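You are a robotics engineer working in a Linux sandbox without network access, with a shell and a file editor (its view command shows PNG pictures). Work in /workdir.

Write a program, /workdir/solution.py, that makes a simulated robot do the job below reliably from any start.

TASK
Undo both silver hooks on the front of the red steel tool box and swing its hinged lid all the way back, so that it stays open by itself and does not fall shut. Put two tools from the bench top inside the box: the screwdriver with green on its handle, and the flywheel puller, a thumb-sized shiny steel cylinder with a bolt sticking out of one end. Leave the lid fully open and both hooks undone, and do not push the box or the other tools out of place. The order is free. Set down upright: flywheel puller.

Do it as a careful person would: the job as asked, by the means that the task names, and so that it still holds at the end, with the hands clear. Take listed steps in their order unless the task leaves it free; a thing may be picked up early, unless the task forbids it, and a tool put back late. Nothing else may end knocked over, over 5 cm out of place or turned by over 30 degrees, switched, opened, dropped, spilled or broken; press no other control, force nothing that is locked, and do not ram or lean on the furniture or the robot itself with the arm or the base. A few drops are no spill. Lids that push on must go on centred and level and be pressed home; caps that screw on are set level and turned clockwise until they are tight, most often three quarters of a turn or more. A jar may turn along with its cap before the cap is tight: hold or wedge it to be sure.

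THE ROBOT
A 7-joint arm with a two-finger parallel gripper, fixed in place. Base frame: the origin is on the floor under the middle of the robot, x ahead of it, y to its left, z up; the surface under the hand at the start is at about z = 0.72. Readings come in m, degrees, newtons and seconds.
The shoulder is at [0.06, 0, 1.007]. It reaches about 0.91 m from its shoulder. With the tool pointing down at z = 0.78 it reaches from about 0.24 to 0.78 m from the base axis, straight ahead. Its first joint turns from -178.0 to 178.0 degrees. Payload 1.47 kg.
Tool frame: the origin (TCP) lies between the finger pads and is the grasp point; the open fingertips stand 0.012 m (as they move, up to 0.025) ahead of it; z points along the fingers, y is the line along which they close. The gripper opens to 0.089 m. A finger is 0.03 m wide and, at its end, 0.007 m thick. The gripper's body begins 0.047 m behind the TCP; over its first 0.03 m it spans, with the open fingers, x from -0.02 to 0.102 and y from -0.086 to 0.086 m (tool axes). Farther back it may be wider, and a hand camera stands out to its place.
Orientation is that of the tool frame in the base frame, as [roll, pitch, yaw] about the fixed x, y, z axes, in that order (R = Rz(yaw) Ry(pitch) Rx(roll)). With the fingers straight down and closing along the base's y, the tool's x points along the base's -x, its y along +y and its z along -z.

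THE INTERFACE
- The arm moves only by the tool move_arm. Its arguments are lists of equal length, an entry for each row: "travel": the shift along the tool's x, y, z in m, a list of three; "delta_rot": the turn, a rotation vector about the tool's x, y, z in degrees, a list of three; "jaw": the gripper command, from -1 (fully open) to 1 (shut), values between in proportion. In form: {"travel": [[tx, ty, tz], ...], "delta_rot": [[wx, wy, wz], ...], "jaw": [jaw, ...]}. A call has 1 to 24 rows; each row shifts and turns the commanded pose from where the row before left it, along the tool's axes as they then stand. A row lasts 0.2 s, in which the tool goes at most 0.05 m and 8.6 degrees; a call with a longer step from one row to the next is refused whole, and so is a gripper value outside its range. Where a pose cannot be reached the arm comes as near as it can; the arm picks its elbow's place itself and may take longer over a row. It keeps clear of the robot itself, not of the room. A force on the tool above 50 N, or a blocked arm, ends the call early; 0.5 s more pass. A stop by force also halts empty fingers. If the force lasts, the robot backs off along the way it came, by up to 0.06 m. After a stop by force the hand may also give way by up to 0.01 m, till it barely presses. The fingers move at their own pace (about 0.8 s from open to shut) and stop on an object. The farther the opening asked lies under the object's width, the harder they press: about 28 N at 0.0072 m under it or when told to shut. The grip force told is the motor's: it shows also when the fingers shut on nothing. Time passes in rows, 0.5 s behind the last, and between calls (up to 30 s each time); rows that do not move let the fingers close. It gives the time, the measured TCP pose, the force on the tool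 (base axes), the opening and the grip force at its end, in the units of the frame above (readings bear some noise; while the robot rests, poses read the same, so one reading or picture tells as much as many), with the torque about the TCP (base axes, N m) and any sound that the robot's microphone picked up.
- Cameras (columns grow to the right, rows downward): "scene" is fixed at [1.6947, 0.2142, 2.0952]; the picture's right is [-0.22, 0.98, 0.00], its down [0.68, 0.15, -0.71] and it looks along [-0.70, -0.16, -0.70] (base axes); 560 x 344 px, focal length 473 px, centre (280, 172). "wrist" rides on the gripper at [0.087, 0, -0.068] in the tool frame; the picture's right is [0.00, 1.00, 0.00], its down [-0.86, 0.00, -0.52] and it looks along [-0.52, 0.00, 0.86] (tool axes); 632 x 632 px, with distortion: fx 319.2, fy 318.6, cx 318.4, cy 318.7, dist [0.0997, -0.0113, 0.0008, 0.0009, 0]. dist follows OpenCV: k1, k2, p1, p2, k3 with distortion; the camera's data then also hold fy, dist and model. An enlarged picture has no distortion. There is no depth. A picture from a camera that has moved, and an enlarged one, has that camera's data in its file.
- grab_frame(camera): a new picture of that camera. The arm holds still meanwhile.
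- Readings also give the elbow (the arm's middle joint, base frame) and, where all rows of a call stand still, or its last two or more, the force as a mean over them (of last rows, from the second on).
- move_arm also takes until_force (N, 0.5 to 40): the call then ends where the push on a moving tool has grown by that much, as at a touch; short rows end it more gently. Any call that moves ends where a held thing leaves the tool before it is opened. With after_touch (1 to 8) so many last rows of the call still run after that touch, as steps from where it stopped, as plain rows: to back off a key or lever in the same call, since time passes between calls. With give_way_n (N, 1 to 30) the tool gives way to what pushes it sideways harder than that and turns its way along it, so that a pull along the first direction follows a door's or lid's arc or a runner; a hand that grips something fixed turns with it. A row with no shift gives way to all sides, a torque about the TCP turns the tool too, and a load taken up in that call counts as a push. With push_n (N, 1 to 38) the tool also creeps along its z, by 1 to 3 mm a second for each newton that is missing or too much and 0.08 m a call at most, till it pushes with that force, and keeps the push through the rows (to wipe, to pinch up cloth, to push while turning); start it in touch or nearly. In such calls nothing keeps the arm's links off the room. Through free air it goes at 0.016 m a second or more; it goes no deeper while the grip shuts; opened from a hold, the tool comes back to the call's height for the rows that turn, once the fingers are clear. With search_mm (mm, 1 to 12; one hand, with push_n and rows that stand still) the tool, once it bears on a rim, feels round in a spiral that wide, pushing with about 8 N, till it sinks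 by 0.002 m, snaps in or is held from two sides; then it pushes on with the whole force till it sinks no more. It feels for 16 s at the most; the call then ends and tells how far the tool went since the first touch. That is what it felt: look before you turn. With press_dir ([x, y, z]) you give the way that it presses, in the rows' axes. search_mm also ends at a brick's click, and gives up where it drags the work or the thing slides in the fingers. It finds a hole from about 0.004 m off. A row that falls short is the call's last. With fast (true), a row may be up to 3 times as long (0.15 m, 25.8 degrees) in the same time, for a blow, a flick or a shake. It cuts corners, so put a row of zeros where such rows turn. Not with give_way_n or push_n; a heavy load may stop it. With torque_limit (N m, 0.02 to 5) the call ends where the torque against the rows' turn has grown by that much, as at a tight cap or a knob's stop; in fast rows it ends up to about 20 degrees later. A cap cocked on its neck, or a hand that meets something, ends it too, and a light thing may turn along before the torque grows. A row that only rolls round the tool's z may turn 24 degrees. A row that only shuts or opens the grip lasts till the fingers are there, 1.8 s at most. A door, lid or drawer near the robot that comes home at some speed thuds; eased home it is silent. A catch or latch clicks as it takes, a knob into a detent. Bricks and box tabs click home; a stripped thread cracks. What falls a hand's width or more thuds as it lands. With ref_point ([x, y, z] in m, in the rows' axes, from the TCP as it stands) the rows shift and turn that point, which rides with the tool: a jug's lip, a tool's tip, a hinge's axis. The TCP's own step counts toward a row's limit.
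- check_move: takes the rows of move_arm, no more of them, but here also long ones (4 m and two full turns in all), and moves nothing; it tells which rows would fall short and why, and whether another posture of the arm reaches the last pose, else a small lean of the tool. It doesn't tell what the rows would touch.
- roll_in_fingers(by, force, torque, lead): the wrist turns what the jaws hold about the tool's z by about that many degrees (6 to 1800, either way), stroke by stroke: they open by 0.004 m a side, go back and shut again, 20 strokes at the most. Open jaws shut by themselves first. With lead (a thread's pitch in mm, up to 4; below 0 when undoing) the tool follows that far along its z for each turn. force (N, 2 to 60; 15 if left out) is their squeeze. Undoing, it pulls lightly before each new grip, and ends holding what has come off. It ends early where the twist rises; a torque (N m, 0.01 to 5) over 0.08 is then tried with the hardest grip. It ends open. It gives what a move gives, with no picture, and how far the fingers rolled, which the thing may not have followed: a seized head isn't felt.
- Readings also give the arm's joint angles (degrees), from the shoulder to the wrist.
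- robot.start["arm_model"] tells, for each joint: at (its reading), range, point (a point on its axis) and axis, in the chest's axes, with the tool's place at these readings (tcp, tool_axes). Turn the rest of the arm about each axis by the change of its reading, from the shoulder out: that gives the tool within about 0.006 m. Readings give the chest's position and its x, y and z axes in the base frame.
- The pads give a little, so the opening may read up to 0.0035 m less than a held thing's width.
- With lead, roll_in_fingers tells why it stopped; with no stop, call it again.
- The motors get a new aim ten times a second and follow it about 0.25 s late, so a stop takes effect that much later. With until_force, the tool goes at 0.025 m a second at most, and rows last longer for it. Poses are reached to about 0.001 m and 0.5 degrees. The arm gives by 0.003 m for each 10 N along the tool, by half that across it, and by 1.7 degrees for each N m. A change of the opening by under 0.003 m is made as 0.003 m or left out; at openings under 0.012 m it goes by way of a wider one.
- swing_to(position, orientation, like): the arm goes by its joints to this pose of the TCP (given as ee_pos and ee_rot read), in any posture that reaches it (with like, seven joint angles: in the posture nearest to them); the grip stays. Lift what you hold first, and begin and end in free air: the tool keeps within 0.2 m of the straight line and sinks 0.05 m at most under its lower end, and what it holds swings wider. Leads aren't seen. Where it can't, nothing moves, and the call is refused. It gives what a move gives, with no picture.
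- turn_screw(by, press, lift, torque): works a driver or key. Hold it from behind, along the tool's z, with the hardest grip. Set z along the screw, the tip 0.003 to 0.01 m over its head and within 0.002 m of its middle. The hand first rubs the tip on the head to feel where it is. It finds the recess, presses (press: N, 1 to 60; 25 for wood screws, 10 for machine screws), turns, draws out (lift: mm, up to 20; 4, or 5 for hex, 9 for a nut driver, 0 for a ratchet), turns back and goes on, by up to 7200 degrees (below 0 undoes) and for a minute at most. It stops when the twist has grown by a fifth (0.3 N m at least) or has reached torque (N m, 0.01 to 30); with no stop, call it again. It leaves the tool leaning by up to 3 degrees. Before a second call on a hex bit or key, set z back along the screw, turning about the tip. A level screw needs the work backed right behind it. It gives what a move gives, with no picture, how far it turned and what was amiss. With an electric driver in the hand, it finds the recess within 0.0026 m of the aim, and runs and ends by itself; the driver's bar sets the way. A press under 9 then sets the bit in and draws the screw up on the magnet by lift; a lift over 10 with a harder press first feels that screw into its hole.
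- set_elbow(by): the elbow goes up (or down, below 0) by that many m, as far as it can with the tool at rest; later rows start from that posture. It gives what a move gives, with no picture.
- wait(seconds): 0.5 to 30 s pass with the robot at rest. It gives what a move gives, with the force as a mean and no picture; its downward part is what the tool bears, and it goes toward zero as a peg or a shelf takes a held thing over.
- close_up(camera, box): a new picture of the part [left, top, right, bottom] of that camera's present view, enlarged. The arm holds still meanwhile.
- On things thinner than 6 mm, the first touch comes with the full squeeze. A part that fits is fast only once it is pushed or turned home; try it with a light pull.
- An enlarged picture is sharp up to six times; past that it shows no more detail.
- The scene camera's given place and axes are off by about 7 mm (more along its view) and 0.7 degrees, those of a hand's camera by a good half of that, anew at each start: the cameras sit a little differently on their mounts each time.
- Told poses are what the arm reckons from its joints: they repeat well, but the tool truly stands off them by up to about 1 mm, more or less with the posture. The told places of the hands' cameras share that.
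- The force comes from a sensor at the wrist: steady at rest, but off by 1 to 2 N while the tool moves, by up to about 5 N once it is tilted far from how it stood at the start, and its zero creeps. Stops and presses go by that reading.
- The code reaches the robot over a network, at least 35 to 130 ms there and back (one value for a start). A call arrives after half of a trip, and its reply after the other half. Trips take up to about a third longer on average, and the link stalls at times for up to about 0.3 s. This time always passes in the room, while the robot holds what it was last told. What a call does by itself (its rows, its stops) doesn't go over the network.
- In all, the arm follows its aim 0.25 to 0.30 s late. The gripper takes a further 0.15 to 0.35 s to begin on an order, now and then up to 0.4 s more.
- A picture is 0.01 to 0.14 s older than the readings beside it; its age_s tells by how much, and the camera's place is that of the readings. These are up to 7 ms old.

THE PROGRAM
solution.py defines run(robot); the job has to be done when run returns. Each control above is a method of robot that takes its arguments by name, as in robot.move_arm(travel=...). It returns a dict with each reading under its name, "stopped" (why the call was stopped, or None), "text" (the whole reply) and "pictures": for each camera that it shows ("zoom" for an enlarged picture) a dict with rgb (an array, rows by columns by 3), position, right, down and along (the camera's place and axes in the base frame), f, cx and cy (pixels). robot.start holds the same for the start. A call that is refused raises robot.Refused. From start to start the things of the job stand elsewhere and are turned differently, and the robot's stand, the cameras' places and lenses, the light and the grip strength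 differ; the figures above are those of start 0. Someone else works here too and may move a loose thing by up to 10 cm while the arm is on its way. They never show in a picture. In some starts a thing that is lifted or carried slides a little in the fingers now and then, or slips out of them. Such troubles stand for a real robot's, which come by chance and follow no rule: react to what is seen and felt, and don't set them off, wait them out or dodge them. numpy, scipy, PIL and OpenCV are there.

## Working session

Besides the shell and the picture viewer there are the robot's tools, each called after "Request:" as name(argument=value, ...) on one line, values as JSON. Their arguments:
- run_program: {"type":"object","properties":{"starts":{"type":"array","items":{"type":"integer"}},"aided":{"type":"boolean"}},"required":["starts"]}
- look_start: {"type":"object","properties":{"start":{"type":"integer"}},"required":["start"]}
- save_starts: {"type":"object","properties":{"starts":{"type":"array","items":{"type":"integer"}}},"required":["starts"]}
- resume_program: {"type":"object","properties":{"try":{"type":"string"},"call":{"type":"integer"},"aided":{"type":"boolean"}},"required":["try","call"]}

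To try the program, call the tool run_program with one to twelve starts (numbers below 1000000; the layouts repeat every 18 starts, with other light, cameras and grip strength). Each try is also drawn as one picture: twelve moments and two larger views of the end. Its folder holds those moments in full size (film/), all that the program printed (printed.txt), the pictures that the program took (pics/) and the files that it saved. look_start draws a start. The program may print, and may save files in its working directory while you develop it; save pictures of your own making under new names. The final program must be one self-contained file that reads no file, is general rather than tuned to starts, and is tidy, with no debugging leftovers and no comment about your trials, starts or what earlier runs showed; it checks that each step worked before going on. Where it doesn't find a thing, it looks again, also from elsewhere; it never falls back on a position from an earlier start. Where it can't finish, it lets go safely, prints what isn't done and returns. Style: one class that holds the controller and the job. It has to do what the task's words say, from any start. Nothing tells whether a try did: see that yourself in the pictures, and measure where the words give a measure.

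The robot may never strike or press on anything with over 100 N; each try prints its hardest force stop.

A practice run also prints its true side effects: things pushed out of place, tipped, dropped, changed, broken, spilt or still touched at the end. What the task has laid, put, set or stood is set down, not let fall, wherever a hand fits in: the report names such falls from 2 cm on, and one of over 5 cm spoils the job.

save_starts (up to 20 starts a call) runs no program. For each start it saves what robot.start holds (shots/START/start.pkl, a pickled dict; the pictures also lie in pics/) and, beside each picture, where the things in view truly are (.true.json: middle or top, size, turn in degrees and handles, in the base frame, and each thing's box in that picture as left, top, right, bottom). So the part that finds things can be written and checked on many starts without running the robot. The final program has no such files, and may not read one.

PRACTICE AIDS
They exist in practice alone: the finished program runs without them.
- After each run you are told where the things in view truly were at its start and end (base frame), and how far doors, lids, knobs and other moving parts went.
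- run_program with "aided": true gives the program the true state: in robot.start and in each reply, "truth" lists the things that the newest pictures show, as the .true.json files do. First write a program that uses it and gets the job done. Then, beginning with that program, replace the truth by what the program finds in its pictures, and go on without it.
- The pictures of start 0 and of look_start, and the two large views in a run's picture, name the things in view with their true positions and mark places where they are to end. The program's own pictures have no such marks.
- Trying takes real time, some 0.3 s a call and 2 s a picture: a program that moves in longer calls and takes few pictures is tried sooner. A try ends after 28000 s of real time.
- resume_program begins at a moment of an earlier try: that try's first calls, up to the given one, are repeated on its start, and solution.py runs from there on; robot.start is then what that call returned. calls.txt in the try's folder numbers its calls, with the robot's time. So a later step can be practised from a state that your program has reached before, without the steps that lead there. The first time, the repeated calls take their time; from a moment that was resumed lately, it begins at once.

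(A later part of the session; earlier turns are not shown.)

Request:
run_program(starts=[3000,3001,3002,3003,3004,3005,3006,3007,3008])

```text
start 3000: the program ran to its end; ended at 285 s after 157 calls; force stops 0; side effects: none; picture: runs/026_start3000/film.png
truly, at the start (base frame, m): left tool box hook middle [0.717, 0.2, 0.833], turned to 0.0 degrees (shut 0.0, open 90.0); right tool box hook middle [0.483, 0.2, 0.833], turned to 0.0 degrees (shut 0.0, open 90.0); tool box lid middle [0.6, 0.112, 0.856], turned to -0.0 degrees (shut 0.0, open 100.0); flywheel puller middle [0.725, -0.255, 0.74], turned 180.0 degrees; flat screwdriver middle [0.385, -0.437, 0.731], turned -94.0 degrees
truly, at the end (base frame, m): left tool box hook middle [0.751, 0.2, 0.788], turned to 90.0 degrees (shut 0.0, open 90.0); right tool box hook middle [0.453, 0.201, 0.788], turned to 90.0 degrees (shut 0.0, open 90.0); tool box lid middle [0.601, -0.014, 0.909], turned to 100.0 degrees (shut 0.0, open 100.0); flywheel puller middle [0.486, 0.112, 0.743], turned 0.0 degrees; steel tool box top [0.602, 0.11, 0.722], turned 180.0 degrees; flat screwdriver middle [0.621, 0.111, 0.734], turned 180.0 degrees; puller bolt middle [0.486, 0.112, 0.782], turned to 0.0 degrees (shut 0.0, open 1440.0); puller spindle middle [0.486, 0.112, 0.759], slid to 0.0 (shut 0.0, open 0.006); steel tool box middle [0.602, 0.11, 0.775], turned 180.0 degrees
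truly, parts that move: left tool box hook turns from 0 (shut) to 90 (open) degrees: 0 at the start, 0 to 90 on the way, 90 at the end; right tool box hook turns from 0 (shut) to 90 (open) degrees: 0 at the start, 0 to 90 on the way, 90 at the end; tool box lid turns from 0 (shut) to 100 (open) degrees: -0 at the start, -0 to 100 on the way, 100 at the end; puller bolt turns from 0 (shut) to 1440 (open) degrees: 0 at the start, 0 to 0 on the way, 0 at the end; puller spindle slides from 0 (shut) to 6 (open) mm: 0 at the start, 0 to 0 on the way, 0 at the end; breather hose tip turns from -70 (shut) to 70 (open) degrees: -0 at the start, -0 to -0 on the way, -0 at the end
Done.

start 3001: the program ran to its end; ended at 311 s after 181 calls; force stops 0; side effects: none; picture: runs/026_start3001/film.png
truly, at the start (base frame, m): left tool box hook middle [0.667, 0.25, 0.833], turned to 0.0 degrees (shut 0.0, open 90.0); right tool box hook middle [0.433, 0.25, 0.833], turned to 0.0 degrees (shut 0.0, open 90.0); tool box lid middle [0.55, 0.162, 0.856], turned to -0.0 degrees (shut 0.0, open 100.0); flywheel puller middle [0.675, -0.205, 0.74], turned 180.0 degrees; flat screwdriver middle [0.479, -0.355, 0.731], turned 176.0 degrees
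truly, at the end (base frame, m): left tool box hook middle [0.698, 0.25, 0.788], turned to 90.0 degrees (shut 0.0, open 90.0); right tool box hook middle [0.401, 0.25, 0.788], turned to 89.7 degrees (shut 0.0, open 90.0); tool box lid middle [0.55, 0.036, 0.909], turned to 100.0 degrees (shut 0.0, open 100.0); flywheel puller middle [0.438, 0.158, 0.743], turned 0.0 degrees; steel tool box top [0.55, 0.16, 0.722], turned -180.0 degrees; flat screwdriver middle [0.617, 0.158, 0.734], turned -1.0 degrees; puller bolt middle [0.438, 0.158, 0.782], turned to 0.0 degrees (shut 0.0, open 1440.0); puller spindle middle [0.438, 0.158, 0.759], slid to 0.0 (shut 0.0, open 0.006); steel tool box middle [0.55, 0.16, 0.775], turned -180.0 degrees
truly, parts that move: left tool box hook turns from 0 (shut) to 90 (open) degrees: 0 at the start, 0 to 90 on the way, 90 at the end; right tool box hook turns from 0 (shut) to 90 (open) degrees: 0 at the start, 0 to 90 on the way, 89.7 at the end; tool box lid turns from 0 (shut) to 100 (open) degrees: -0 at the start, -0 to 100 on the way, 100 at the end; puller bolt turns from 0 (shut) to 1440 (open) degrees: 0 at the start, 0 to 0 on the way, 0 at the end; puller spindle slides from 0 (shut) to 6 (open) mm: 0 at the start, 0 to 0 on the way, 0 at the end; gearbox shaft turns from 0 (shut) to 360 (open) degrees: -0 at the start, -0 to -0 on the way, -0 at the end; stator lead arch turns from -70 (shut) to 70 (open) degrees: -0.5 at the start, -0.5 to -0.5 on the way, -0.5 at the end
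Done.

start 3002: the program ran to its end; ended at 280 s after 158 calls; force stops 0; side effects: none; picture: runs/026_start3002/film.png
truly, at the start (base frame, m): left tool box hook middle [0.667, 0.2, 0.833], turned to 0.0 degrees (shut 0.0, open 90.0); right tool box hook middle [0.433, 0.2, 0.833], turned to 0.0 degrees (shut 0.0, open 90.0); tool box lid middle [0.55, 0.112, 0.856], turned to -0.0 degrees (shut 0.0, open 100.0); flywheel puller middle [0.675, -0.255, 0.74], turned 180.0 degrees; flat screwdriver middle [0.312, -0.427, 0.731], turned 85.0 degrees; pliers middle [0.432, -0.117, 0.728], turned 70.0 degrees; small ring spanner middle [0.467, -0.149, 0.724], turned 67.0 degrees; long ring spanner middle [0.482, -0.177, 0.724], turned 66.0 degrees; steel tool box middle [0.55, 0.11, 0.775], turned 180.0 degrees
truly, at the end (base frame, m): left tool box hook middle [0.699, 0.2, 0.788], turned to 90.0 degrees (shut 0.0, open 90.0); right tool box hook middle [0.402, 0.2, 0.788], turned to 90.0 degrees (shut 0.0, open 90.0); tool box lid middle [0.55, -0.014, 0.909], turned to 100.0 degrees (shut 0.0, open 100.0); flywheel puller middle [0.442, 0.11, 0.743], turned 0.0 degrees; steel tool box top [0.55, 0.11, 0.722], turned 180.0 degrees; flat screwdriver middle [0.619, 0.116, 0.734], turned 11.0 degrees; puller bolt middle [0.442, 0.11, 0.782], turned to 0.0 degrees (shut 0.0, open 1440.0); puller spindle middle [0.442, 0.11, 0.759], slid to 0.0 (shut 0.0, open 0.006); steel tool box middle [0.55, 0.11, 0.775], turned 180.0 degrees; pliers middle [0.432, -0.117, 0.728], turned 70.0 degrees; small ring spanner middle [0.467, -0.149, 0.724], turned 67.0 degrees; long ring spanner middle [0.482, -0.177, 0.724], turned 66.0 degrees
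truly, parts that move: left tool box hook turns from 0 (shut) to 90 (open) degrees: 0 at the start, 0 to 90 on the way, 90 at the end; right tool box hook turns from 0 (shut) to 90 (open) degrees: 0 at the start, 0 to 90 on the way, 90 at the end; tool box lid turns from 0 (shut) to 100 (open) degrees: -0 at the start, -0 to 100 on the way, 100 at the end; puller bolt turns from 0 (shut) to 1440 (open) degrees: 0 at the start, 0 to 0 on the way, 0 at the end; puller spindle slides from 0 (shut) to 6 (open) mm: 0 at the start, 0 to 0 on the way, 0 at the end; breather hose tip turns from -70 (shut) to 70 (open) degrees: -0 at the start, -0 to -0 on the way, -0 at the end
Done.

start 3003: the program ran to its end; ended at 307 s after 182 calls; force stops 0; side effects: none; picture: runs/026_start3003/film.png
truly, at the start (base frame, m): left tool box hook middle [0.667, 0.25, 0.833], turned to 0.0 degrees (shut 0.0, open 90.0); right tool box hook middle [0.433, 0.25, 0.833], turned to 0.0 degrees (shut 0.0, open 90.0); tool box lid middle [0.55, 0.162, 0.856], turned to -0.0 degrees (shut 0.0, open 100.0); flywheel puller middle [0.675, -0.205, 0.74], turned 180.0 degrees; flat screwdriver middle [0.304, -0.494, 0.731], turned -49.0 degrees
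truly, at the end (base frame, m): left tool box hook middle [0.698, 0.25, 0.788], turned to 90.0 degrees (shut 0.0, open 90.0); right tool box hook middle [0.401, 0.25, 0.788], turned to 90.0 degrees (shut 0.0, open 90.0); tool box lid middle [0.55, 0.036, 0.909], turned to 100.0 degrees (shut 0.0, open 100.0); flywheel puller middle [0.439, 0.158, 0.743], turned 0.0 degrees; steel tool box top [0.55, 0.16, 0.722], turned -180.0 degrees; flat screwdriver middle [0.569, 0.158, 0.734], turned -179.0 degrees; puller bolt middle [0.439, 0.158, 0.782], turned to 0.0 degrees (shut 0.0, open 1440.0); puller spindle middle [0.439, 0.158, 0.759], slid to 0.0 (shut 0.0, open 0.006); steel tool box middle [0.55, 0.16, 0.775], turned -180.0 degrees
truly, parts that move: left tool box hook turns from 0 (shut) to 90 (open) degrees: 0 at the start, 0 to 90 on the way, 90 at the end; right tool box hook turns from 0 (shut) to 90 (open) degrees: 0 at the start, 0 to 90 on the way, 90 at the end; tool box lid turns from 0 (shut) to 100 (open) degrees: -0 at the start, -0 to 100 on the way, 100 at the end; puller bolt turns from 0 (shut) to 1440 (open) degrees: 0 at the start, 0 to 0 on the way, 0 at the end; puller spindle slides from 0 (shut) to 6 (open) mm: 0 at the start, 0 to 0 on the way, 0 at the end; breather hose tip turns from -70 (shut) to 70 (open) degrees: -0 at the start, -0 to -0 on the way, -0 at the end; stator lead root turns from -70 (shut) to 70 (open) degrees: 0 at the start, 0 to 0 on the way, 0 at the end
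Done.

start 3004: the program ran to its end; ended at 277 s after 158 calls; force stops 0; side effects: none; picture: runs/026_start3004/film.png
truly, at the start (base frame, m): left tool box hook middle [0.667, 0.2, 0.833], turned to 0.0 degrees (shut 0.0, open 90.0); right tool box hook middle [0.433, 0.2, 0.833], turned to 0.0 degrees (shut 0.0, open 90.0); tool box lid middle [0.55, 0.112, 0.856], turned to -0.0 degrees (shut 0.0, open 100.0); flywheel puller middle [0.675, -0.255, 0.74], turned 180.0 degrees; flat screwdriver middle [0.324, -0.366, 0.731], turned -44.0 degrees; pliers middle [0.432, -0.117, 0.728], turned 70.0 degrees; small ring spanner middle [0.467, -0.149, 0.724], turned 67.0 degrees; long ring spanner middle [0.482, -0.177, 0.724], turned 66.0 degrees
truly, at the end (base frame, m): left tool box hook middle [0.698, 0.2, 0.788], turned to 90.0 degrees (shut 0.0, open 90.0); right tool box hook middle [0.401, 0.2, 0.788], turned to 90.0 degrees (shut 0.0, open 90.0); tool box lid middle [0.55, -0.014, 0.909], turned to 100.0 degrees (shut 0.0, open 100.0); flywheel puller middle [0.437, 0.11, 0.743], turned 0.0 degrees; steel tool box top [0.55, 0.11, 0.722], turned -180.0 degrees; flat screwdriver middle [0.617, 0.111, 0.734], turned 0.0 degrees; puller bolt middle [0.437, 0.11, 0.782], turned to 0.0 degrees (shut 0.0, open 1440.0); puller spindle middle [0.437, 0.11, 0.759], slid to 0.0 (shut 0.0, open 0.006); steel tool box middle [0.55, 0.11, 0.775], turned -180.0 degrees
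truly, parts that move: left tool box hook turns from 0 (shut) to 90 (open) degrees: 0 at the start, 0 to 90 on the way, 90 at the end; right tool box hook turns from 0 (shut) to 90 (open) degrees: 0 at the start, 0 to 90 on the way, 90 at the end; tool box lid turns from 0 (shut) to 100 (open) degrees: -0 at the start, -0 to 100 on the way, 100 at the end; puller bolt turns from 0 (shut) to 1440 (open) degrees: 0 at the start, 0 to 0 on the way, 0 at the end; puller spindle slides from 0 (shut) to 6 (open) mm: 0 at the start, 0 to 0 on the way, 0 at the end; gearbox shaft turns from 0 (shut) to 360 (open) degrees: -0 at the start, -0 to -0 on the way, -0 at the end; breather hose tip turns from -70 (shut) to 70 (open) degrees: -0 at the start, -0 to -0 on the way, -0 at the end
Done.

start 3005: the program ran to its end; ended at 261 s after 156 calls; force stops 0; side effects: none; picture: runs/026_start3005/film.png
truly, at the start (base frame, m): left tool box hook middle [0.667, 0.301, 0.833], turned to 0.0 degrees (shut 0.0, open 90.0); right tool box hook middle [0.433, 0.301, 0.833], turned to 0.0 degrees (shut 0.0, open 90.0); tool box lid middle [0.55, 0.212, 0.856], turned to -0.0 degrees (shut 0.0, open 100.0); flywheel puller middle [0.675, -0.155, 0.74], turned 180.0 degrees; flat screwdriver middle [0.509, -0.447, 0.731], turned -36.0 degrees; chain sprocket middle [0.767, -0.41, 1.05], turned 180.0 degrees; oil plug bolt middle [0.809, -0.306, 1.036], turned 180.0 degrees; breather hose tip middle [0.766, -0.516, 1.065], turned to -0.0 degrees (shut -70.0, open 70.0); puller bolt middle [0.675, -0.155, 0.779], turned to 0.0 degrees (shut 0.0, open 1440.0); long t-spanner middle [0.592, -0.125, 0.727], turned 155.0 degrees
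truly, at the end (base frame, m): left tool box hook middle [0.698, 0.301, 0.788], turned to 90.0 degrees (shut 0.0, open 90.0); right tool box hook middle [0.401, 0.3, 0.788], turned to 89.9 degrees (shut 0.0, open 90.0); tool box lid middle [0.55, 0.086, 0.909], turned to 100.0 degrees (shut 0.0, open 100.0); flywheel puller middle [0.437, 0.208, 0.743], turned 60.0 degrees; steel tool box top [0.549, 0.21, 0.722], turned -180.0 degrees; flat screwdriver middle [0.615, 0.21, 0.734], turned 0.0 degrees; puller bolt middle [0.437, 0.208, 0.782], turned to 0.0 degrees (shut 0.0, open 1440.0); puller spindle middle [0.437, 0.208, 0.759], slid to 0.0 (shut 0.0, open 0.006); steel tool box middle [0.549, 0.21, 0.775], turned -180.0 degrees
truly, parts that move: left tool box hook turns from 0 (shut) to 90 (open) degrees: 0 at the start, 0 to 90 on the way, 90 at the end; right tool box hook turns from 0 (shut) to 90 (open) degrees: 0 at the start, 0 to 89.9 on the way, 89.9 at the end; tool box lid turns from 0 (shut) to 100 (open) degrees: -0 at the start, -0 to 100 on the way, 100 at the end; breather hose tip turns from -70 (shut) to 70 (open) degrees: -0 at the start, -0 to -0 on the way, -0 at the end; puller bolt turns from 0 (shut) to 1440 (open) degrees: 0 at the start, 0 to 0 on the way, 0 at the end; puller spindle slides from 0 (shut) to 6 (open) mm: 0 at the start, 0 to 0 on the way, 0 at the end; stator lead root turns from -70 (shut) to 70 (open) degrees: 0 at the start, 0 to 0 on the way, 0 at the end
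Done.

start 3006: the program ran to its end; ended at 272 s after 157 calls; force stops 0; side effects: none; picture: runs/026_start3006/film.png
truly, at the start (base frame, m): left tool box hook middle [0.667, 0.3, 0.833], turned to 0.0 degrees (shut 0.0, open 90.0); right tool box hook middle [0.433, 0.3, 0.833], turned to 0.0 degrees (shut 0.0, open 90.0); tool box lid middle [0.55, 0.212, 0.856], turned to -0.0 degrees (shut 0.0, open 100.0); flywheel puller middle [0.675, -0.155, 0.74], turned 180.0 degrees; flat screwdriver middle [0.357, -0.503, 0.731], turned -168.0 degrees; long ring spanner middle [0.482, -0.077, 0.724], turned 66.0 degrees; pliers middle [0.432, -0.017, 0.728], turned 70.0 degrees; small ring spanner middle [0.467, -0.049, 0.724], turned 67.0 degrees
truly, at the end (base frame, m): left tool box hook middle [0.699, 0.3, 0.788], turned to 90.0 degrees (shut 0.0, open 90.0); right tool box hook middle [0.402, 0.301, 0.788], turned to 90.0 degrees (shut 0.0, open 90.0); tool box lid middle [0.55, 0.086, 0.909], turned to 100.0 degrees (shut 0.0, open 100.0); flywheel puller middle [0.441, 0.21, 0.743], turned 59.0 degrees; steel tool box top [0.55, 0.21, 0.722], turned 180.0 degrees; flat screwdriver middle [0.621, 0.21, 0.734], turned 0.0 degrees; puller bolt middle [0.441, 0.21, 0.782], turned to 0.0 degrees (shut 0.0, open 1440.0); puller spindle middle [0.441, 0.21, 0.759], slid to 0.0 (shut 0.0, open 0.006); steel tool box middle [0.55, 0.21, 0.775], turned 180.0 degrees
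truly, parts that move: left tool box hook turns from 0 (shut) to 90 (open) degrees: 0 at the start, 0 to 90 on the way, 90 at the end; right tool box hook turns from 0 (shut) to 90 (open) degrees: 0 at the start, 0 to 90 on the way, 90 at the end; tool box lid turns from 0 (shut) to 100 (open) degrees: -0 at the start, -0 to 100 on the way, 100 at the end; puller bolt turns from 0 (shut) to 1440 (open) degrees: 0 at the start, 0 to 0 on the way, 0 at the end; puller spindle slides from 0 (shut) to 6 (open) mm: 0 at the start, 0 to 0 on the way, 0 at the end; breather hose tip turns from -70 (shut) to 70 (open) degrees: -0 at the start, -0 to -0 on the way, -0 at the end
Done.

start 3007: the program ran to its end; ended at 286 s after 159 calls; force stops 0; side effects: none; picture: runs/026_start3007/film.png
truly, at the start (base frame, m): left tool box hook middle [0.667, 0.25, 0.833], turned to 0.0 degrees (shut 0.0, open 90.0); right tool box hook middle [0.433, 0.25, 0.833], turned to 0.0 degrees (shut 0.0, open 90.0); tool box lid middle [0.55, 0.162, 0.856], turned to -0.0 degrees (shut 0.0, open 100.0); flywheel puller middle [0.675, -0.205, 0.74], turned 180.0 degrees; flat screwdriver middle [0.425, -0.533, 0.731], turned -140.0 degrees; pliers middle [0.432, -0.067, 0.728], turned 70.0 degrees; steel tool box middle [0.55, 0.16, 0.775], turned 180.0 degrees; small ring spanner middle [0.467, -0.099, 0.724], turned 67.0 degrees; long ring spanner middle [0.482, -0.127, 0.724], turned 66.0 degrees
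truly, at the end (base frame, m): left tool box hook middle [0.697, 0.251, 0.788], turned to 90.0 degrees (shut 0.0, open 90.0); right tool box hook middle [0.4, 0.25, 0.788], turned to 90.0 degrees (shut 0.0, open 90.0); tool box lid middle [0.549, 0.036, 0.909], turned to 100.0 degrees (shut 0.0, open 100.0); flywheel puller middle [0.436, 0.16, 0.743], turned 0.0 degrees; steel tool box top [0.549, 0.16, 0.722], turned -180.0 degrees; flat screwdriver middle [0.616, 0.161, 0.734], turned 1.0 degrees; puller bolt middle [0.436, 0.16, 0.782], turned to 0.0 degrees (shut 0.0, open 1440.0); puller spindle middle [0.436, 0.16, 0.759], slid to 0.0 (shut 0.0, open 0.006); steel tool box middle [0.549, 0.16, 0.775], turned -180.0 degrees; pliers middle [0.432, -0.067, 0.728], turned 70.0 degrees; small ring spanner middle [0.467, -0.099, 0.724], turned 67.0 degrees; long ring spanner middle [0.482, -0.127, 0.724], turned 66.0 degrees
truly, parts that move: left tool box hook turns from 0 (shut) to 90 (open) degrees: 0 at the start, 0 to 90 on the way, 90 at the end; right tool box hook turns from 0 (shut) to 90 (open) degrees: 0 at the start, 0 to 90 on the way, 90 at the end; tool box lid turns from 0 (shut) to 100 (open) degrees: -0 at the start, -0 to 100 on the way, 100 at the end; puller bolt turns from 0 (shut) to 1440 (open) degrees: 0 at the start, 0 to 0 on the way, 0 at the end; puller spindle slides from 0 (shut) to 6 (open) mm: 0 at the start, 0 to 0 on the way, 0 at the end; breather hose tip turns from -70 (shut) to 70 (open) degrees: -0 at the start, -0 to -0 on the way, -0 at the end
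Done.

start 3008: the program ran to its end; ended at 314 s after 181 calls; force stops 0; side effects: none; picture: runs/026_start3008/film.png
truly, at the start (base frame, m): left tool box hook middle [0.667, 0.2, 0.833], turned to 0.0 degrees (shut 0.0, open 90.0); right tool box hook middle [0.433, 0.2, 0.833], turned to 0.0 degrees (shut 0.0, open 90.0); tool box lid middle [0.55, 0.112, 0.856], turned to -0.0 degrees (shut 0.0, open 100.0); flywheel puller middle [0.675, -0.255, 0.74], turned 180.0 degrees; flat screwdriver middle [0.357, -0.474, 0.731], turned -176.0 degrees; steel tool box middle [0.55, 0.11, 0.775], turned 180.0 degrees
truly, at the end (base frame, m): left tool box hook middle [0.698, 0.201, 0.788], turned to 90.0 degrees (shut 0.0, open 90.0); right tool box hook middle [0.401, 0.2, 0.788], turned to 90.0 degrees (shut 0.0, open 90.0); tool box lid middle [0.55, -0.014, 0.909], turned to 100.0 degrees (shut 0.0, open 100.0); flywheel puller middle [0.436, 0.112, 0.743], turned 0.0 degrees; steel tool box top [0.55, 0.11, 0.722], turned -180.0 degrees; flat screwdriver middle [0.616, 0.108, 0.731], turned -3.0 degrees; puller bolt middle [0.436, 0.112, 0.782], turned to 0.0 degrees (shut 0.0, open 1440.0); puller spindle middle [0.436, 0.112, 0.759], slid to 0.0 (shut 0.0, open 0.006); steel tool box middle [0.55, 0.11, 0.775], turned -180.0 degrees; pliers middle [0.432, -0.117, 0.728], turned 70.0 degrees; small ring spanner middle [0.467, -0.149, 0.724], turned 67.0 degrees; long ring spanner middle [0.482, -0.177, 0.724], turned 66.0 degrees
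truly, parts that move: left tool box hook turns from 0 (shut) to 90 (open) degrees: 0 at the start, 0 to 90 on the way, 90 at the end; right tool box hook turns from 0 (shut) to 90 (open) degrees: 0 at the start, 0 to 90 on the way, 90 at the end; tool box lid turns from 0 (shut) to 100 (open) degrees: -0 at the start, -0 to 100 on the way, 100 at the end; puller bolt turns from 0 (shut) to 1440 (open) degrees: 0 at the start, 0 to 0 on the way, 0 at the end; puller spindle slides from 0 (shut) to 6 (open) mm: 0 at the start, 0 to 0 on the way, 0 at the end; breather hose tip turns from -70 (shut) to 70 (open) degrees: -0 at the start, -0 to -0 on the way, -0 at the end
Done.
```

View /workdir/runs/026_start3002/film.png

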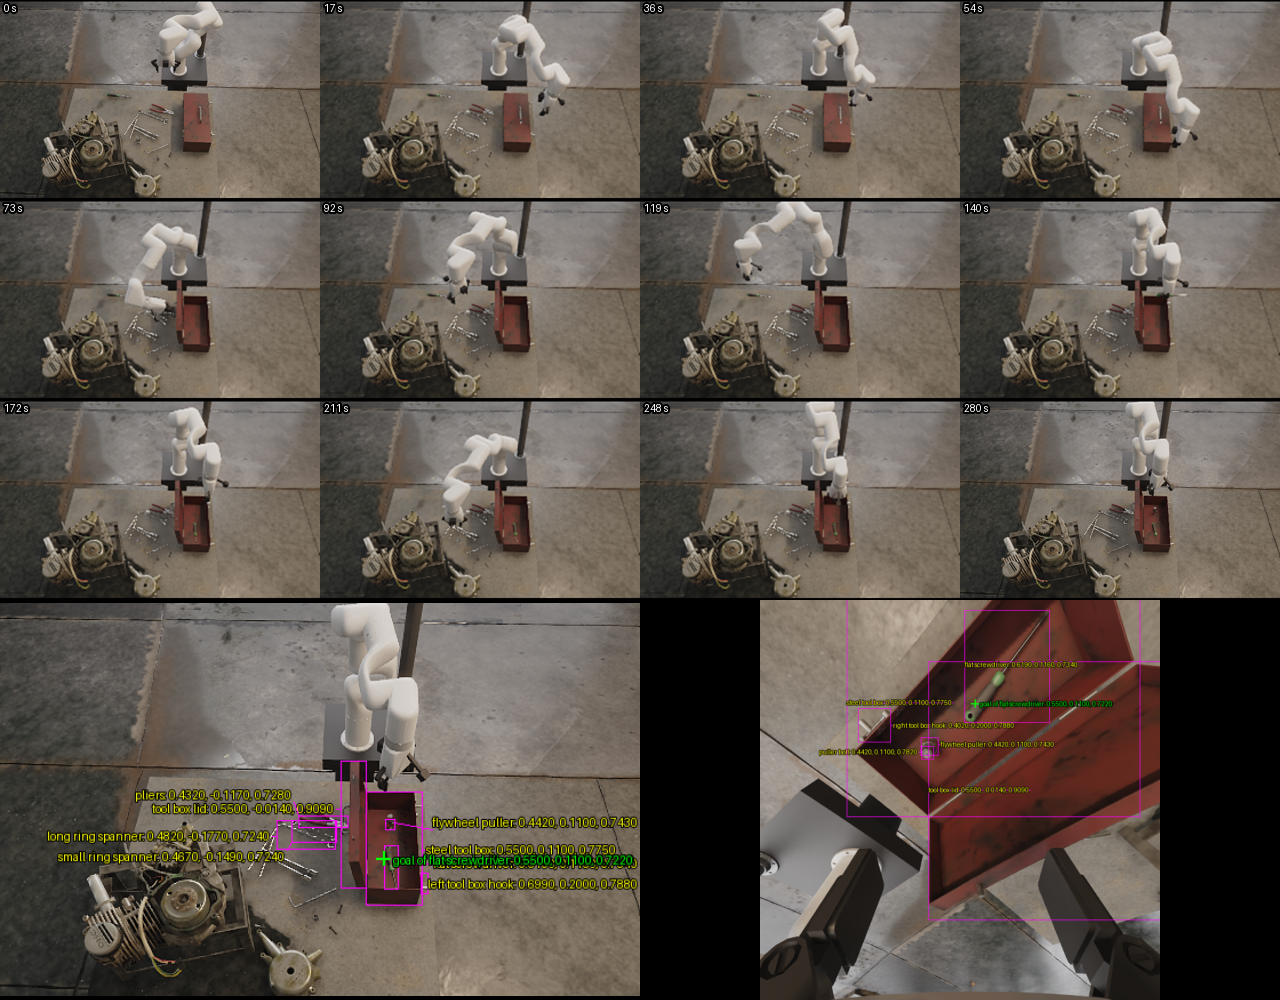

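Request:
run_program(starts=[3009,3010,3011,3012,3013,3014,3015,3016,3017])

```text
start 3009: the program ran to its end; ended at 276 s after 159 calls; force stops 0; side effects: none; picture: runs/027_start3009/film.png
truly, at the start (base frame, m): left tool box hook middle [0.667, 0.25, 0.833], turned to 0.0 degrees (shut 0.0, open 90.0); right tool box hook middle [0.433, 0.25, 0.833], turned to 0.0 degrees (shut 0.0, open 90.0); tool box lid middle [0.55, 0.162, 0.856], turned to -0.0 degrees (shut 0.0, open 100.0); flywheel puller middle [0.675, -0.205, 0.74], turned 180.0 degrees; flat screwdriver middle [0.401, -0.534, 0.731], turned -108.0 degrees; pliers middle [0.432, -0.067, 0.728], turned 70.0 degrees; small ring spanner middle [0.467, -0.099, 0.724], turned 67.0 degrees; long ring spanner middle [0.482, -0.127, 0.724], turned 66.0 degrees; steel tool box middle [0.55, 0.16, 0.775], turned 180.0 degrees
truly, at the end (base frame, m): left tool box hook middle [0.699, 0.25, 0.788], turned to 90.0 degrees (shut 0.0, open 90.0); right tool box hook middle [0.401, 0.251, 0.788], turned to 89.8 degrees (shut 0.0, open 90.0); tool box lid middle [0.55, 0.036, 0.909], turned to 100.0 degrees (shut 0.0, open 100.0); flywheel puller middle [0.439, 0.162, 0.743], turned 0.0 degrees; steel tool box top [0.55, 0.16, 0.722], turned 180.0 degrees; flat screwdriver middle [0.568, 0.162, 0.734], turned 179.0 degrees; puller bolt middle [0.439, 0.162, 0.782], turned to 0.0 degrees (shut 0.0, open 1440.0); puller spindle middle [0.439, 0.162, 0.759], slid to 0.0 (shut 0.0, open 0.006); steel tool box middle [0.55, 0.16, 0.775], turned 180.0 degrees; pliers middle [0.432, -0.067, 0.728], turned 70.0 degrees; small ring spanner middle [0.467, -0.099, 0.724],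 turned 67.0 degrees; long ring spanner middle [0.482, -0.127, 0.724], turned 66.0 degrees
truly, parts that move: left tool box hook turns from 0 (shut) to 90 (open) degrees: 0 at the start, 0 to 90 on the way, 90 at the end; right tool box hook turns from 0 (shut) to 90 (open) degrees: 0 at the start, 0 to 89.8 on the way, 89.8 at the end; tool box lid turns from 0 (shut) to 100 (open) degrees: -0 at the start, -0 to 100 on the way, 100 at the end; puller bolt turns from 0 (shut) to 1440 (open) degrees: 0 at the start, 0 to 0 on the way, 0 at the end; puller spindle slides from 0 (shut) to 6 (open) mm: 0 at the start, 0 to 0 on the way, 0 at the end
Done.

start 3010: the program ran to its end; ended at 270 s after 157 calls; force stops 0; side effects: none; picture: runs/027_start3010/film.png
truly, at the start (base frame, m): left tool box hook middle [0.667, 0.3, 0.833], turned to 0.0 degrees (shut 0.0, open 90.0); right tool box hook middle [0.433, 0.3, 0.833], turned to 0.0 degrees (shut 0.0, open 90.0); tool box lid middle [0.55, 0.212, 0.856], turned to -0.0 degrees (shut 0.0, open 100.0); flywheel puller middle [0.675, -0.155, 0.74], turned 180.0 degrees; flat screwdriver middle [0.507, -0.361, 0.731], turned 175.0 degrees
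truly, at the end (base frame, m): left tool box hook middle [0.698, 0.301, 0.788], turned to 90.0 degrees (shut 0.0, open 90.0); right tool box hook middle [0.401, 0.3, 0.788], turned to 90.0 degrees (shut 0.0, open 90.0); tool box lid middle [0.55, 0.086, 0.909], turned to 100.0 degrees (shut 0.0, open 100.0); flywheel puller middle [0.439, 0.208, 0.743], turned 60.0 degrees; steel tool box top [0.55, 0.21, 0.722], turned -180.0 degrees; flat screwdriver middle [0.616, 0.209, 0.734], turned -1.0 degrees; puller bolt middle [0.439, 0.208, 0.782], turned to 0.0 degrees (shut 0.0, open 1440.0); puller spindle middle [0.439, 0.208, 0.759], slid to 0.0 (shut 0.0, open 0.006); steel tool box middle [0.55, 0.21, 0.775], turned -180.0 degrees
truly, parts that move: left tool box hook turns from 0 (shut) to 90 (open) degrees: 0 at the start, 0 to 90 on the way, 90 at the end; right tool box hook turns from 0 (shut) to 90 (open) degrees: 0 at the start, 0 to 90 on the way, 90 at the end; tool box lid turns from 0 (shut) to 100 (open) degrees: -0 at the start, -0 to 100 on the way, 100 at the end; puller bolt turns from 0 (shut) to 1440 (open) degrees: 0 at the start, 0 to 0 on the way, 0 at the end; puller spindle slides from 0 (shut) to 6 (open) mm: 0 at the start, 0 to 0 on the way, 0 at the end; stator lead arch turns from -70 (shut) to 70 (open) degrees: -0.5 at the start, -0.5 to -0.5 on the way, -0.5 at the end; stator lead drop turns from -70 (shut) to 70 (open) degrees: -0 at the start, -0 to -0 on the way, -0 at the end
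Done.

start 3011: the program ran to its end; ended at 275 s after 156 calls; force stops 0; side effects: none; picture: runs/027_start3011/film.png
truly, at the start (base frame, m): left tool box hook middle [0.667, 0.3, 0.833], turned to 0.0 degrees (shut 0.0, open 90.0); right tool box hook middle [0.433, 0.3, 0.833], turned to 0.0 degrees (shut 0.0, open 90.0); tool box lid middle [0.55, 0.212, 0.856], turned to -0.0 degrees (shut 0.0, open 100.0); flywheel puller middle [0.675, -0.155, 0.74], turned 180.0 degrees; flat screwdriver middle [0.4, -0.363, 0.731], turned -142.0 degrees; oil plug bolt middle [0.809, -0.306, 1.036], turned 180.0 degrees; chain sprocket middle [0.767, -0.41, 1.05], turned 180.0 degrees; gearbox shaft middle [0.767, -0.41, 1.048], turned to -0.0 degrees (shut 0.0, open 360.0)
truly, at the end (base frame, m): left tool box hook middle [0.699, 0.3, 0.788], turned to 90.0 degrees (shut 0.0, open 90.0); right tool box hook middle [0.401, 0.3, 0.788], turned to 90.0 degrees (shut 0.0, open 90.0); tool box lid middle [0.55, 0.086, 0.909], turned to 100.0 degrees (shut 0.0, open 100.0); flywheel puller middle [0.439, 0.209, 0.743], turned 60.0 degrees; steel tool box top [0.55, 0.21, 0.722], turned -180.0 degrees; flat screwdriver middle [0.618, 0.209, 0.734], turned 0.0 degrees; puller bolt middle [0.439, 0.209, 0.782], turned to 0.0 degrees (shut 0.0, open 1440.0); puller spindle middle [0.439, 0.209, 0.759], slid to 0.0 (shut 0.0, open 0.006); steel tool box middle [0.55, 0.21, 0.775], turned -180.0 degrees; pliers middle [0.432, -0.017, 0.728], turned 70.0 degrees; small ring spanner middle [0.467, -0.049, 0.724], turned 67.0 degrees; long ring spanner middle [0.482, -0.077, 0.724], turned 66.0 degrees
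truly, parts that move: left tool box hook turns from 0 (shut) to 90 (open) degrees: 0 at the start, 0 to 90 on the way, 90 at the end; right tool box hook turns from 0 (shut) to 90 (open) degrees: 0 at the start, 0 to 90 on the way, 90 at the end; tool box lid turns from 0 (shut) to 100 (open) degrees: -0 at the start, -0 to 100 on the way, 100 at the end; gearbox shaft turns from 0 (shut) to 360 (open) degrees: -0 at the start, -0 to -0 on the way, -0 at the end; puller bolt turns from 0 (shut) to 1440 (open) degrees: 0 at the start, 0 to 0 on the way, 0 at the end; puller spindle slides from 0 (shut) to 6 (open) mm: 0 at the start, 0 to 0 on the way, 0 at the end; breather hose tip turns from -70 (shut) to 70 (open) degrees: -0 at the start, -0 to -0 on the way, -0 at the end; breather hose root turns from -70 (shut) to 70 (open) degrees: 0 at the start, 0 to 0 on the way, 0 at the end
Done.

start 3012: the program ran to its end; ended at 292 s after 160 calls; force stops 0; side effects: none; picture: runs/027_start3012/film.png
truly, at the start (base frame, m): left tool box hook middle [0.667, 0.25, 0.833], turned to 0.0 degrees (shut 0.0, open 90.0); right tool box hook middle [0.433, 0.25, 0.833], turned to 0.0 degrees (shut 0.0, open 90.0); tool box lid middle [0.55, 0.162, 0.856], turned to -0.0 degrees (shut 0.0, open 100.0); flywheel puller middle [0.675, -0.205, 0.74], turned 180.0 degrees; flat screwdriver middle [0.478, -0.526, 0.731], turned -42.0 degrees; pliers middle [0.432, -0.067, 0.728], turned 70.0 degrees; small ring spanner middle [0.467, -0.099, 0.724], turned 67.0 degrees; long ring spanner middle [0.482, -0.127, 0.724], turned 66.0 degrees; long t-spanner middle [0.592, -0.175, 0.727], turned 155.0 degrees; puller bolt middle [0.675, -0.205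, 0.779], turned to 0.0 degrees (shut 0.0, open 1440.0); short t-spanner middle [0.614, -0.182, 0.73], turned 153.0 degrees; puller spindle middle [0.675, -0.205, 0.756], slid to 0.0 (shut 0.0, open 0.006); steel tool box middle [0.55, 0.16, 0.775], turned 180.0 degrees
truly, at the end (base frame, m): left tool box hook middle [0.699, 0.25, 0.788], turned to 90.0 degrees (shut 0.0, open 90.0); right tool box hook middle [0.401, 0.25, 0.788], turned to 90.0 degrees (shut 0.0, open 90.0); tool box lid middle [0.55, 0.036, 0.909], turned to 100.0 degrees (shut 0.0, open 100.0); flywheel puller middle [0.438, 0.161, 0.743], turned 0.0 degrees; steel tool box top [0.55, 0.16, 0.722], turned 180.0 degrees; flat screwdriver middle [0.616, 0.161, 0.734], turned 0.0 degrees; puller bolt middle [0.438, 0.161, 0.782], turned to 0.0 degrees (shut 0.0, open 1440.0); puller spindle middle [0.438, 0.161, 0.759], slid to 0.0 (shut 0.0, open 0.006); steel tool box middle [0.55, 0.16, 0.775], turned 180.0 degrees; pliers middle [0.432, -0.067, 0.728], turned 70.0 degrees; small ring spanner middle [0.467, -0.099, 0.724], turned 67.0 degrees; long ring spanner middle [0.482, -0.127, 0.724], turned 66.0 degrees
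truly, parts that move: left tool box hook turns from 0 (shut) to 90 (open) degrees: 0 at the start, 0 to 90 on the way, 90 at the end; right tool box hook turns from 0 (shut) to 90 (open) degrees: 0 at the start, 0 to 90 on the way, 90 at the end; tool box lid turns from 0 (shut) to 100 (open) degrees: -0 at the start, -0 to 100 on the way, 100 at the end; puller bolt turns from 0 (shut) to 1440 (open) degrees: 0 at the start, 0 to 0 on the way, 0 at the end; puller spindle slides from 0 (shut) to 6 (open) mm: 0 at the start, 0 to 0 on the way, 0 at the end; gearbox shaft turns from 0 (shut) to 360 (open) degrees: -0 at the start, -0 to -0 on the way, -0 at the end; crankshaft turns from 0 (shut) to 360 (open) degrees: -0 at the start, -0 to -0 on the way, -0 at the end; breather hose tip turns from -70 (shut) to 70 (open) degrees: -0 at the start, -0 to -0 on the way, -0 at the end
Done.

start 3013: the program ran to its end; ended at 279 s after 159 calls; force stops 0; side effects: none; picture: runs/027_start3013/film.png
truly, at the start (base frame, m): left tool box hook middle [0.667, 0.25, 0.833], turned to 0.0 degrees (shut 0.0, open 90.0); right tool box hook middle [0.433, 0.25, 0.833], turned to 0.0 degrees (shut 0.0, open 90.0); tool box lid middle [0.55, 0.162, 0.856], turned to -0.0 degrees (shut 0.0, open 100.0); flywheel puller middle [0.675, -0.205, 0.74], turned 180.0 degrees; flat screwdriver middle [0.367, -0.561, 0.731], turned -77.0 degrees; pliers middle [0.432, -0.067, 0.728], turned 70.0 degrees; small ring spanner middle [0.467, -0.099, 0.724], turned 67.0 degrees; long ring spanner middle [0.482, -0.127, 0.724], turned 66.0 degrees
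truly, at the end (base frame, m): left tool box hook middle [0.696, 0.252, 0.788], turned to 90.0 degrees (shut 0.0, open 90.0); right tool box hook middle [0.399, 0.25, 0.788], turned to 90.0 degrees (shut 0.0, open 90.0); tool box lid middle [0.549, 0.036, 0.909], turned to 100.0 degrees (shut 0.0, open 100.0); flywheel puller middle [0.437, 0.16, 0.743], turned 1.0 degrees; steel tool box top [0.548, 0.16, 0.722], turned -180.0 degrees; flat screwdriver middle [0.566, 0.16, 0.734], turned -179.0 degrees; puller bolt middle [0.437, 0.16, 0.782], turned to 0.0 degrees (shut 0.0, open 1440.0); puller spindle middle [0.437, 0.16, 0.759], slid to 0.0 (shut 0.0, open 0.006); steel tool box middle [0.548, 0.16, 0.775], turned -180.0 degrees
truly, parts that move: left tool box hook turns from 0 (shut) to 90 (open) degrees: 0 at the start, 0 to 90 on the way, 90 at the end; right tool box hook turns from 0 (shut) to 90 (open) degrees: 0 at the start, 0 to 90 on the way, 90 at the end; tool box lid turns from 0 (shut) to 100 (open) degrees: -0 at the start, -0 to 100 on the way, 100 at the end; puller bolt turns from 0 (shut) to 1440 (open) degrees: 0 at the start, 0 to 0 on the way, 0 at the end; puller spindle slides from 0 (shut) to 6 (open) mm: 0 at the start, 0 to 0 on the way, 0 at the end
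Done.

start 3014: the program ran to its end; ended at 305 s after 181 calls; force stops 0; side effects: none; picture: runs/027_start3014/film.png
truly, at the start (base frame, m): left tool box hook middle [0.667, 0.2, 0.833], turned to 0.0 degrees (shut 0.0, open 90.0); right tool box hook middle [0.433, 0.2, 0.833], turned to 0.0 degrees (shut 0.0, open 90.0); tool box lid middle [0.55, 0.112, 0.856], turned to -0.0 degrees (shut 0.0, open 100.0); flywheel puller middle [0.675, -0.255, 0.74], turned 180.0 degrees; flat screwdriver middle [0.363, -0.461, 0.731], turned 20.0 degrees
truly, at the end (base frame, m): left tool box hook middle [0.699, 0.2, 0.788], turned to 90.0 degrees (shut 0.0, open 90.0); right tool box hook middle [0.401, 0.2, 0.788], turned to 90.0 degrees (shut 0.0, open 90.0); tool box lid middle [0.55, -0.014, 0.909], turned to 100.0 degrees (shut 0.0, open 100.0); flywheel puller middle [0.439, 0.111, 0.743], turned 0.0 degrees; steel tool box top [0.55, 0.11, 0.722], turned 180.0 degrees; flat screwdriver middle [0.568, 0.112, 0.728], turned 179.0 degrees; puller bolt middle [0.439, 0.111, 0.782], turned to 0.0 degrees (shut 0.0, open 1440.0); puller spindle middle [0.439, 0.111, 0.759], slid to 0.0 (shut 0.0, open 0.006); steel tool box middle [0.55, 0.11, 0.775], turned 180.0 degrees
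truly, parts that move: left tool box hook turns from 0 (shut) to 90 (open) degrees: 0 at the start, 0 to 90 on the way, 90 at the end; right tool box hook turns from 0 (shut) to 90 (open) degrees: 0 at the start, 0 to 90 on the way, 90 at the end; tool box lid turns from 0 (shut) to 100 (open) degrees: -0 at the start, -0 to 100 on the way, 100 at the end; puller bolt turns from 0 (shut) to 1440 (open) degrees: 0 at the start, 0 to 0 on the way, 0 at the end; puller spindle slides from 0 (shut) to 6 (open) mm: 0 at the start, 0 to 0 on the way, 0 at the end; breather hose tip turns from -70 (shut) to 70 (open) degrees: -0 at the start, -0 to -0 on the way, -0 at the end
Done.

start 3015: the program ran to its end; ended at 260 s after 152 calls; force stops 0; side effects: none; picture: runs/027_start3015/film.png
truly, at the start (base frame, m): left tool box hook middle [0.667, 0.2, 0.833], turned to 0.0 degrees (shut 0.0, open 90.0); right tool box hook middle [0.433, 0.2, 0.833], turned to 0.0 degrees (shut 0.0, open 90.0); tool box lid middle [0.55, 0.112, 0.856], turned to -0.0 degrees (shut 0.0, open 100.0); flywheel puller middle [0.675, -0.255, 0.74], turned 180.0 degrees; flat screwdriver middle [0.475, -0.502, 0.731], turned -41.0 degrees
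truly, at the end (base frame, m): left tool box hook middle [0.699, 0.2, 0.788], turned to 90.0 degrees (shut 0.0, open 90.0); right tool box hook middle [0.402, 0.2, 0.788], turned to 90.0 degrees (shut 0.0, open 90.0); tool box lid middle [0.55, -0.014, 0.909], turned to 100.0 degrees (shut 0.0, open 100.0); flywheel puller middle [0.442, 0.11, 0.743], turned 0.0 degrees; steel tool box top [0.55, 0.11, 0.722], turned 180.0 degrees; flat screwdriver middle [0.618, 0.112, 0.734], turned 8.0 degrees; puller bolt middle [0.442, 0.11, 0.782], turned to 0.0 degrees (shut 0.0, open 1440.0); puller spindle middle [0.442, 0.11, 0.759], slid to 0.0 (shut 0.0, open 0.006); steel tool box middle [0.55, 0.11, 0.775], turned 180.0 degrees; pliers middle [0.432, -0.117, 0.728], turned 70.0 degrees; small ring spanner middle [0.467, -0.149, 0.724], turned 67.0 degrees; long ring spanner middle [0.482, -0.177, 0.724], turned 66.0 degrees
truly, parts that move: left tool box hook turns from 0 (shut) to 90 (open) degrees: 0 at the start, 0 to 90 on the way, 90 at the end; right tool box hook turns from 0 (shut) to 90 (open) degrees: 0 at the start, 0 to 90 on the way, 90 at the end; tool box lid turns from 0 (shut) to 100 (open) degrees: -0 at the start, -0 to 100 on the way, 100 at the end; puller bolt turns from 0 (shut) to 1440 (open) degrees: 0 at the start, 0 to 0 on the way, 0 at the end; puller spindle slides from 0 (shut) to 6 (open) mm: 0 at the start, 0 to 0 on the way, 0 at the end; gearbox shaft turns from 0 (shut) to 360 (open) degrees: -0 at the start, -0 to -0 on the way, -0 at the end; breather hose tip turns from -70 (shut) to 70 (open) degrees: -0 at the start, -0 to -0 on the way, -0 at the end; breather hose root turns from -70 (shut) to 70 (open) degrees: 0 at the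 start, 0 to 0 on the way, 0 at the end
Done.

start 3016: the program ran to its end; ended at 290 s after 160 calls; force stops 0; side effects: none; picture: runs/027_start3016/film.png
truly, at the start (base frame, m): left tool box hook middle [0.667, 0.251, 0.833], turned to 0.0 degrees (shut 0.0, open 90.0); right tool box hook middle [0.433, 0.251, 0.833], turned to 0.0 degrees (shut 0.0, open 90.0); tool box lid middle [0.55, 0.162, 0.856], turned to -0.0 degrees (shut 0.0, open 100.0); flywheel puller middle [0.675, -0.205, 0.74], turned 180.0 degrees; flat screwdriver middle [0.472, -0.519, 0.731], turned 154.0 degrees; pliers middle [0.432, -0.067, 0.728], turned 70.0 degrees; small ring spanner middle [0.468, -0.099, 0.724], turned 67.0 degrees; long ring spanner middle [0.482, -0.127, 0.724], turned 66.0 degrees
truly, at the end (base frame, m): left tool box hook middle [0.699, 0.25, 0.788], turned to 90.0 degrees (shut 0.0, open 90.0); right tool box hook middle [0.402, 0.25, 0.788], turned to 90.0 degrees (shut 0.0, open 90.0); tool box lid middle [0.55, 0.036, 0.909], turned to 100.0 degrees (shut 0.0, open 100.0); flywheel puller middle [0.441, 0.16, 0.743], turned 0.0 degrees; steel tool box top [0.55, 0.16, 0.722], turned 180.0 degrees; flat screwdriver middle [0.62, 0.162, 0.734], turned 1.0 degrees; puller bolt middle [0.441, 0.16, 0.782], turned to 0.0 degrees (shut 0.0, open 1440.0); puller spindle middle [0.441, 0.16, 0.759], slid to 0.0 (shut 0.0, open 0.006); steel tool box middle [0.55, 0.16, 0.775], turned 180.0 degrees
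truly, parts that move: left tool box hook turns from 0 (shut) to 90 (open) degrees: 0 at the start, 0 to 90 on the way, 90 at the end; right tool box hook turns from 0 (shut) to 90 (open) degrees: 0 at the start, 0 to 90 on the way, 90 at the end; tool box lid turns from 0 (shut) to 100 (open) degrees: -0 at the start, -0 to 100 on the way, 100 at the end; puller bolt turns from 0 (shut) to 1440 (open) degrees: 0 at the start, 0 to 0 on the way, 0 at the end; puller spindle slides from 0 (shut) to 6 (open) mm: 0 at the start, 0 to 0 on the way, 0 at the end; stator lead root turns from -70 (shut) to 70 (open) degrees: 0 at the start, 0 to 0 on the way, 0 at the end
Done.

start 3017: the program ran to its end; ended at 279 s after 160 calls; force stops 0; side effects: none; picture: runs/027_start3017/film.png
truly, at the start (base frame, m): left tool box hook middle [0.667, 0.25, 0.833], turned to 0.0 degrees (shut 0.0, open 90.0); right tool box hook middle [0.433, 0.25, 0.833], turned to 0.0 degrees (shut 0.0, open 90.0); tool box lid middle [0.55, 0.162, 0.856], turned to -0.0 degrees (shut 0.0, open 100.0); flywheel puller middle [0.675, -0.205, 0.74], turned 180.0 degrees; flat screwdriver middle [0.372, -0.541, 0.731], turned 1.0 degrees
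truly, at the end (base frame, m): left tool box hook middle [0.698, 0.251, 0.788], turned to 90.0 degrees (shut 0.0, open 90.0); right tool box hook middle [0.401, 0.25, 0.788], turned to 89.8 degrees (shut 0.0, open 90.0); tool box lid middle [0.55, 0.036, 0.909], turned to 100.0 degrees (shut 0.0, open 100.0); flywheel puller middle [0.439, 0.162, 0.743], turned 0.0 degrees; steel tool box top [0.55, 0.16, 0.722], turned -180.0 degrees; flat screwdriver middle [0.567, 0.162, 0.734], turned 180.0 degrees; puller bolt middle [0.439, 0.162, 0.782], turned to 0.0 degrees (shut 0.0, open 1440.0); puller spindle middle [0.439, 0.162, 0.759], slid to 0.0 (shut 0.0, open 0.006); steel tool box middle [0.55, 0.16, 0.775], turned -180.0 degrees; pliers middle [0.432, -0.067, 0.728], turned 70.0 degrees; small ring spanner middle [0.467, -0.099, 0.724], turned 67.0 degrees; long ring spanner middle [0.482, -0.127, 0.724], turned 66.0 degrees
truly, parts that move: left tool box hook turns from 0 (shut) to 90 (open) degrees: 0 at the start, 0 to 90 on the way, 90 at the end; right tool box hook turns from 0 (shut) to 90 (open) degrees: 0 at the start, 0 to 89.8 on the way, 89.8 at the end; tool box lid turns from 0 (shut) to 100 (open) degrees: -0 at the start, -0 to 100 on the way, 100 at the end; puller bolt turns from 0 (shut) to 1440 (open) degrees: 0 at the start, 0 to 0 on the way, 0 at the end; puller spindle slides from 0 (shut) to 6 (open) mm: 0 at the start, 0 to 0 on the way, 0 at the end; breather hose tip turns from -70 (shut) to 70 (open) degrees: -0 at the start, -0 to -0 on the way, -0 at the end; stator lead root turns from -70 (shut) to 70 (open) degrees: 0 at the start, 0 to 0 on the way, 0 at the end
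Done.
```

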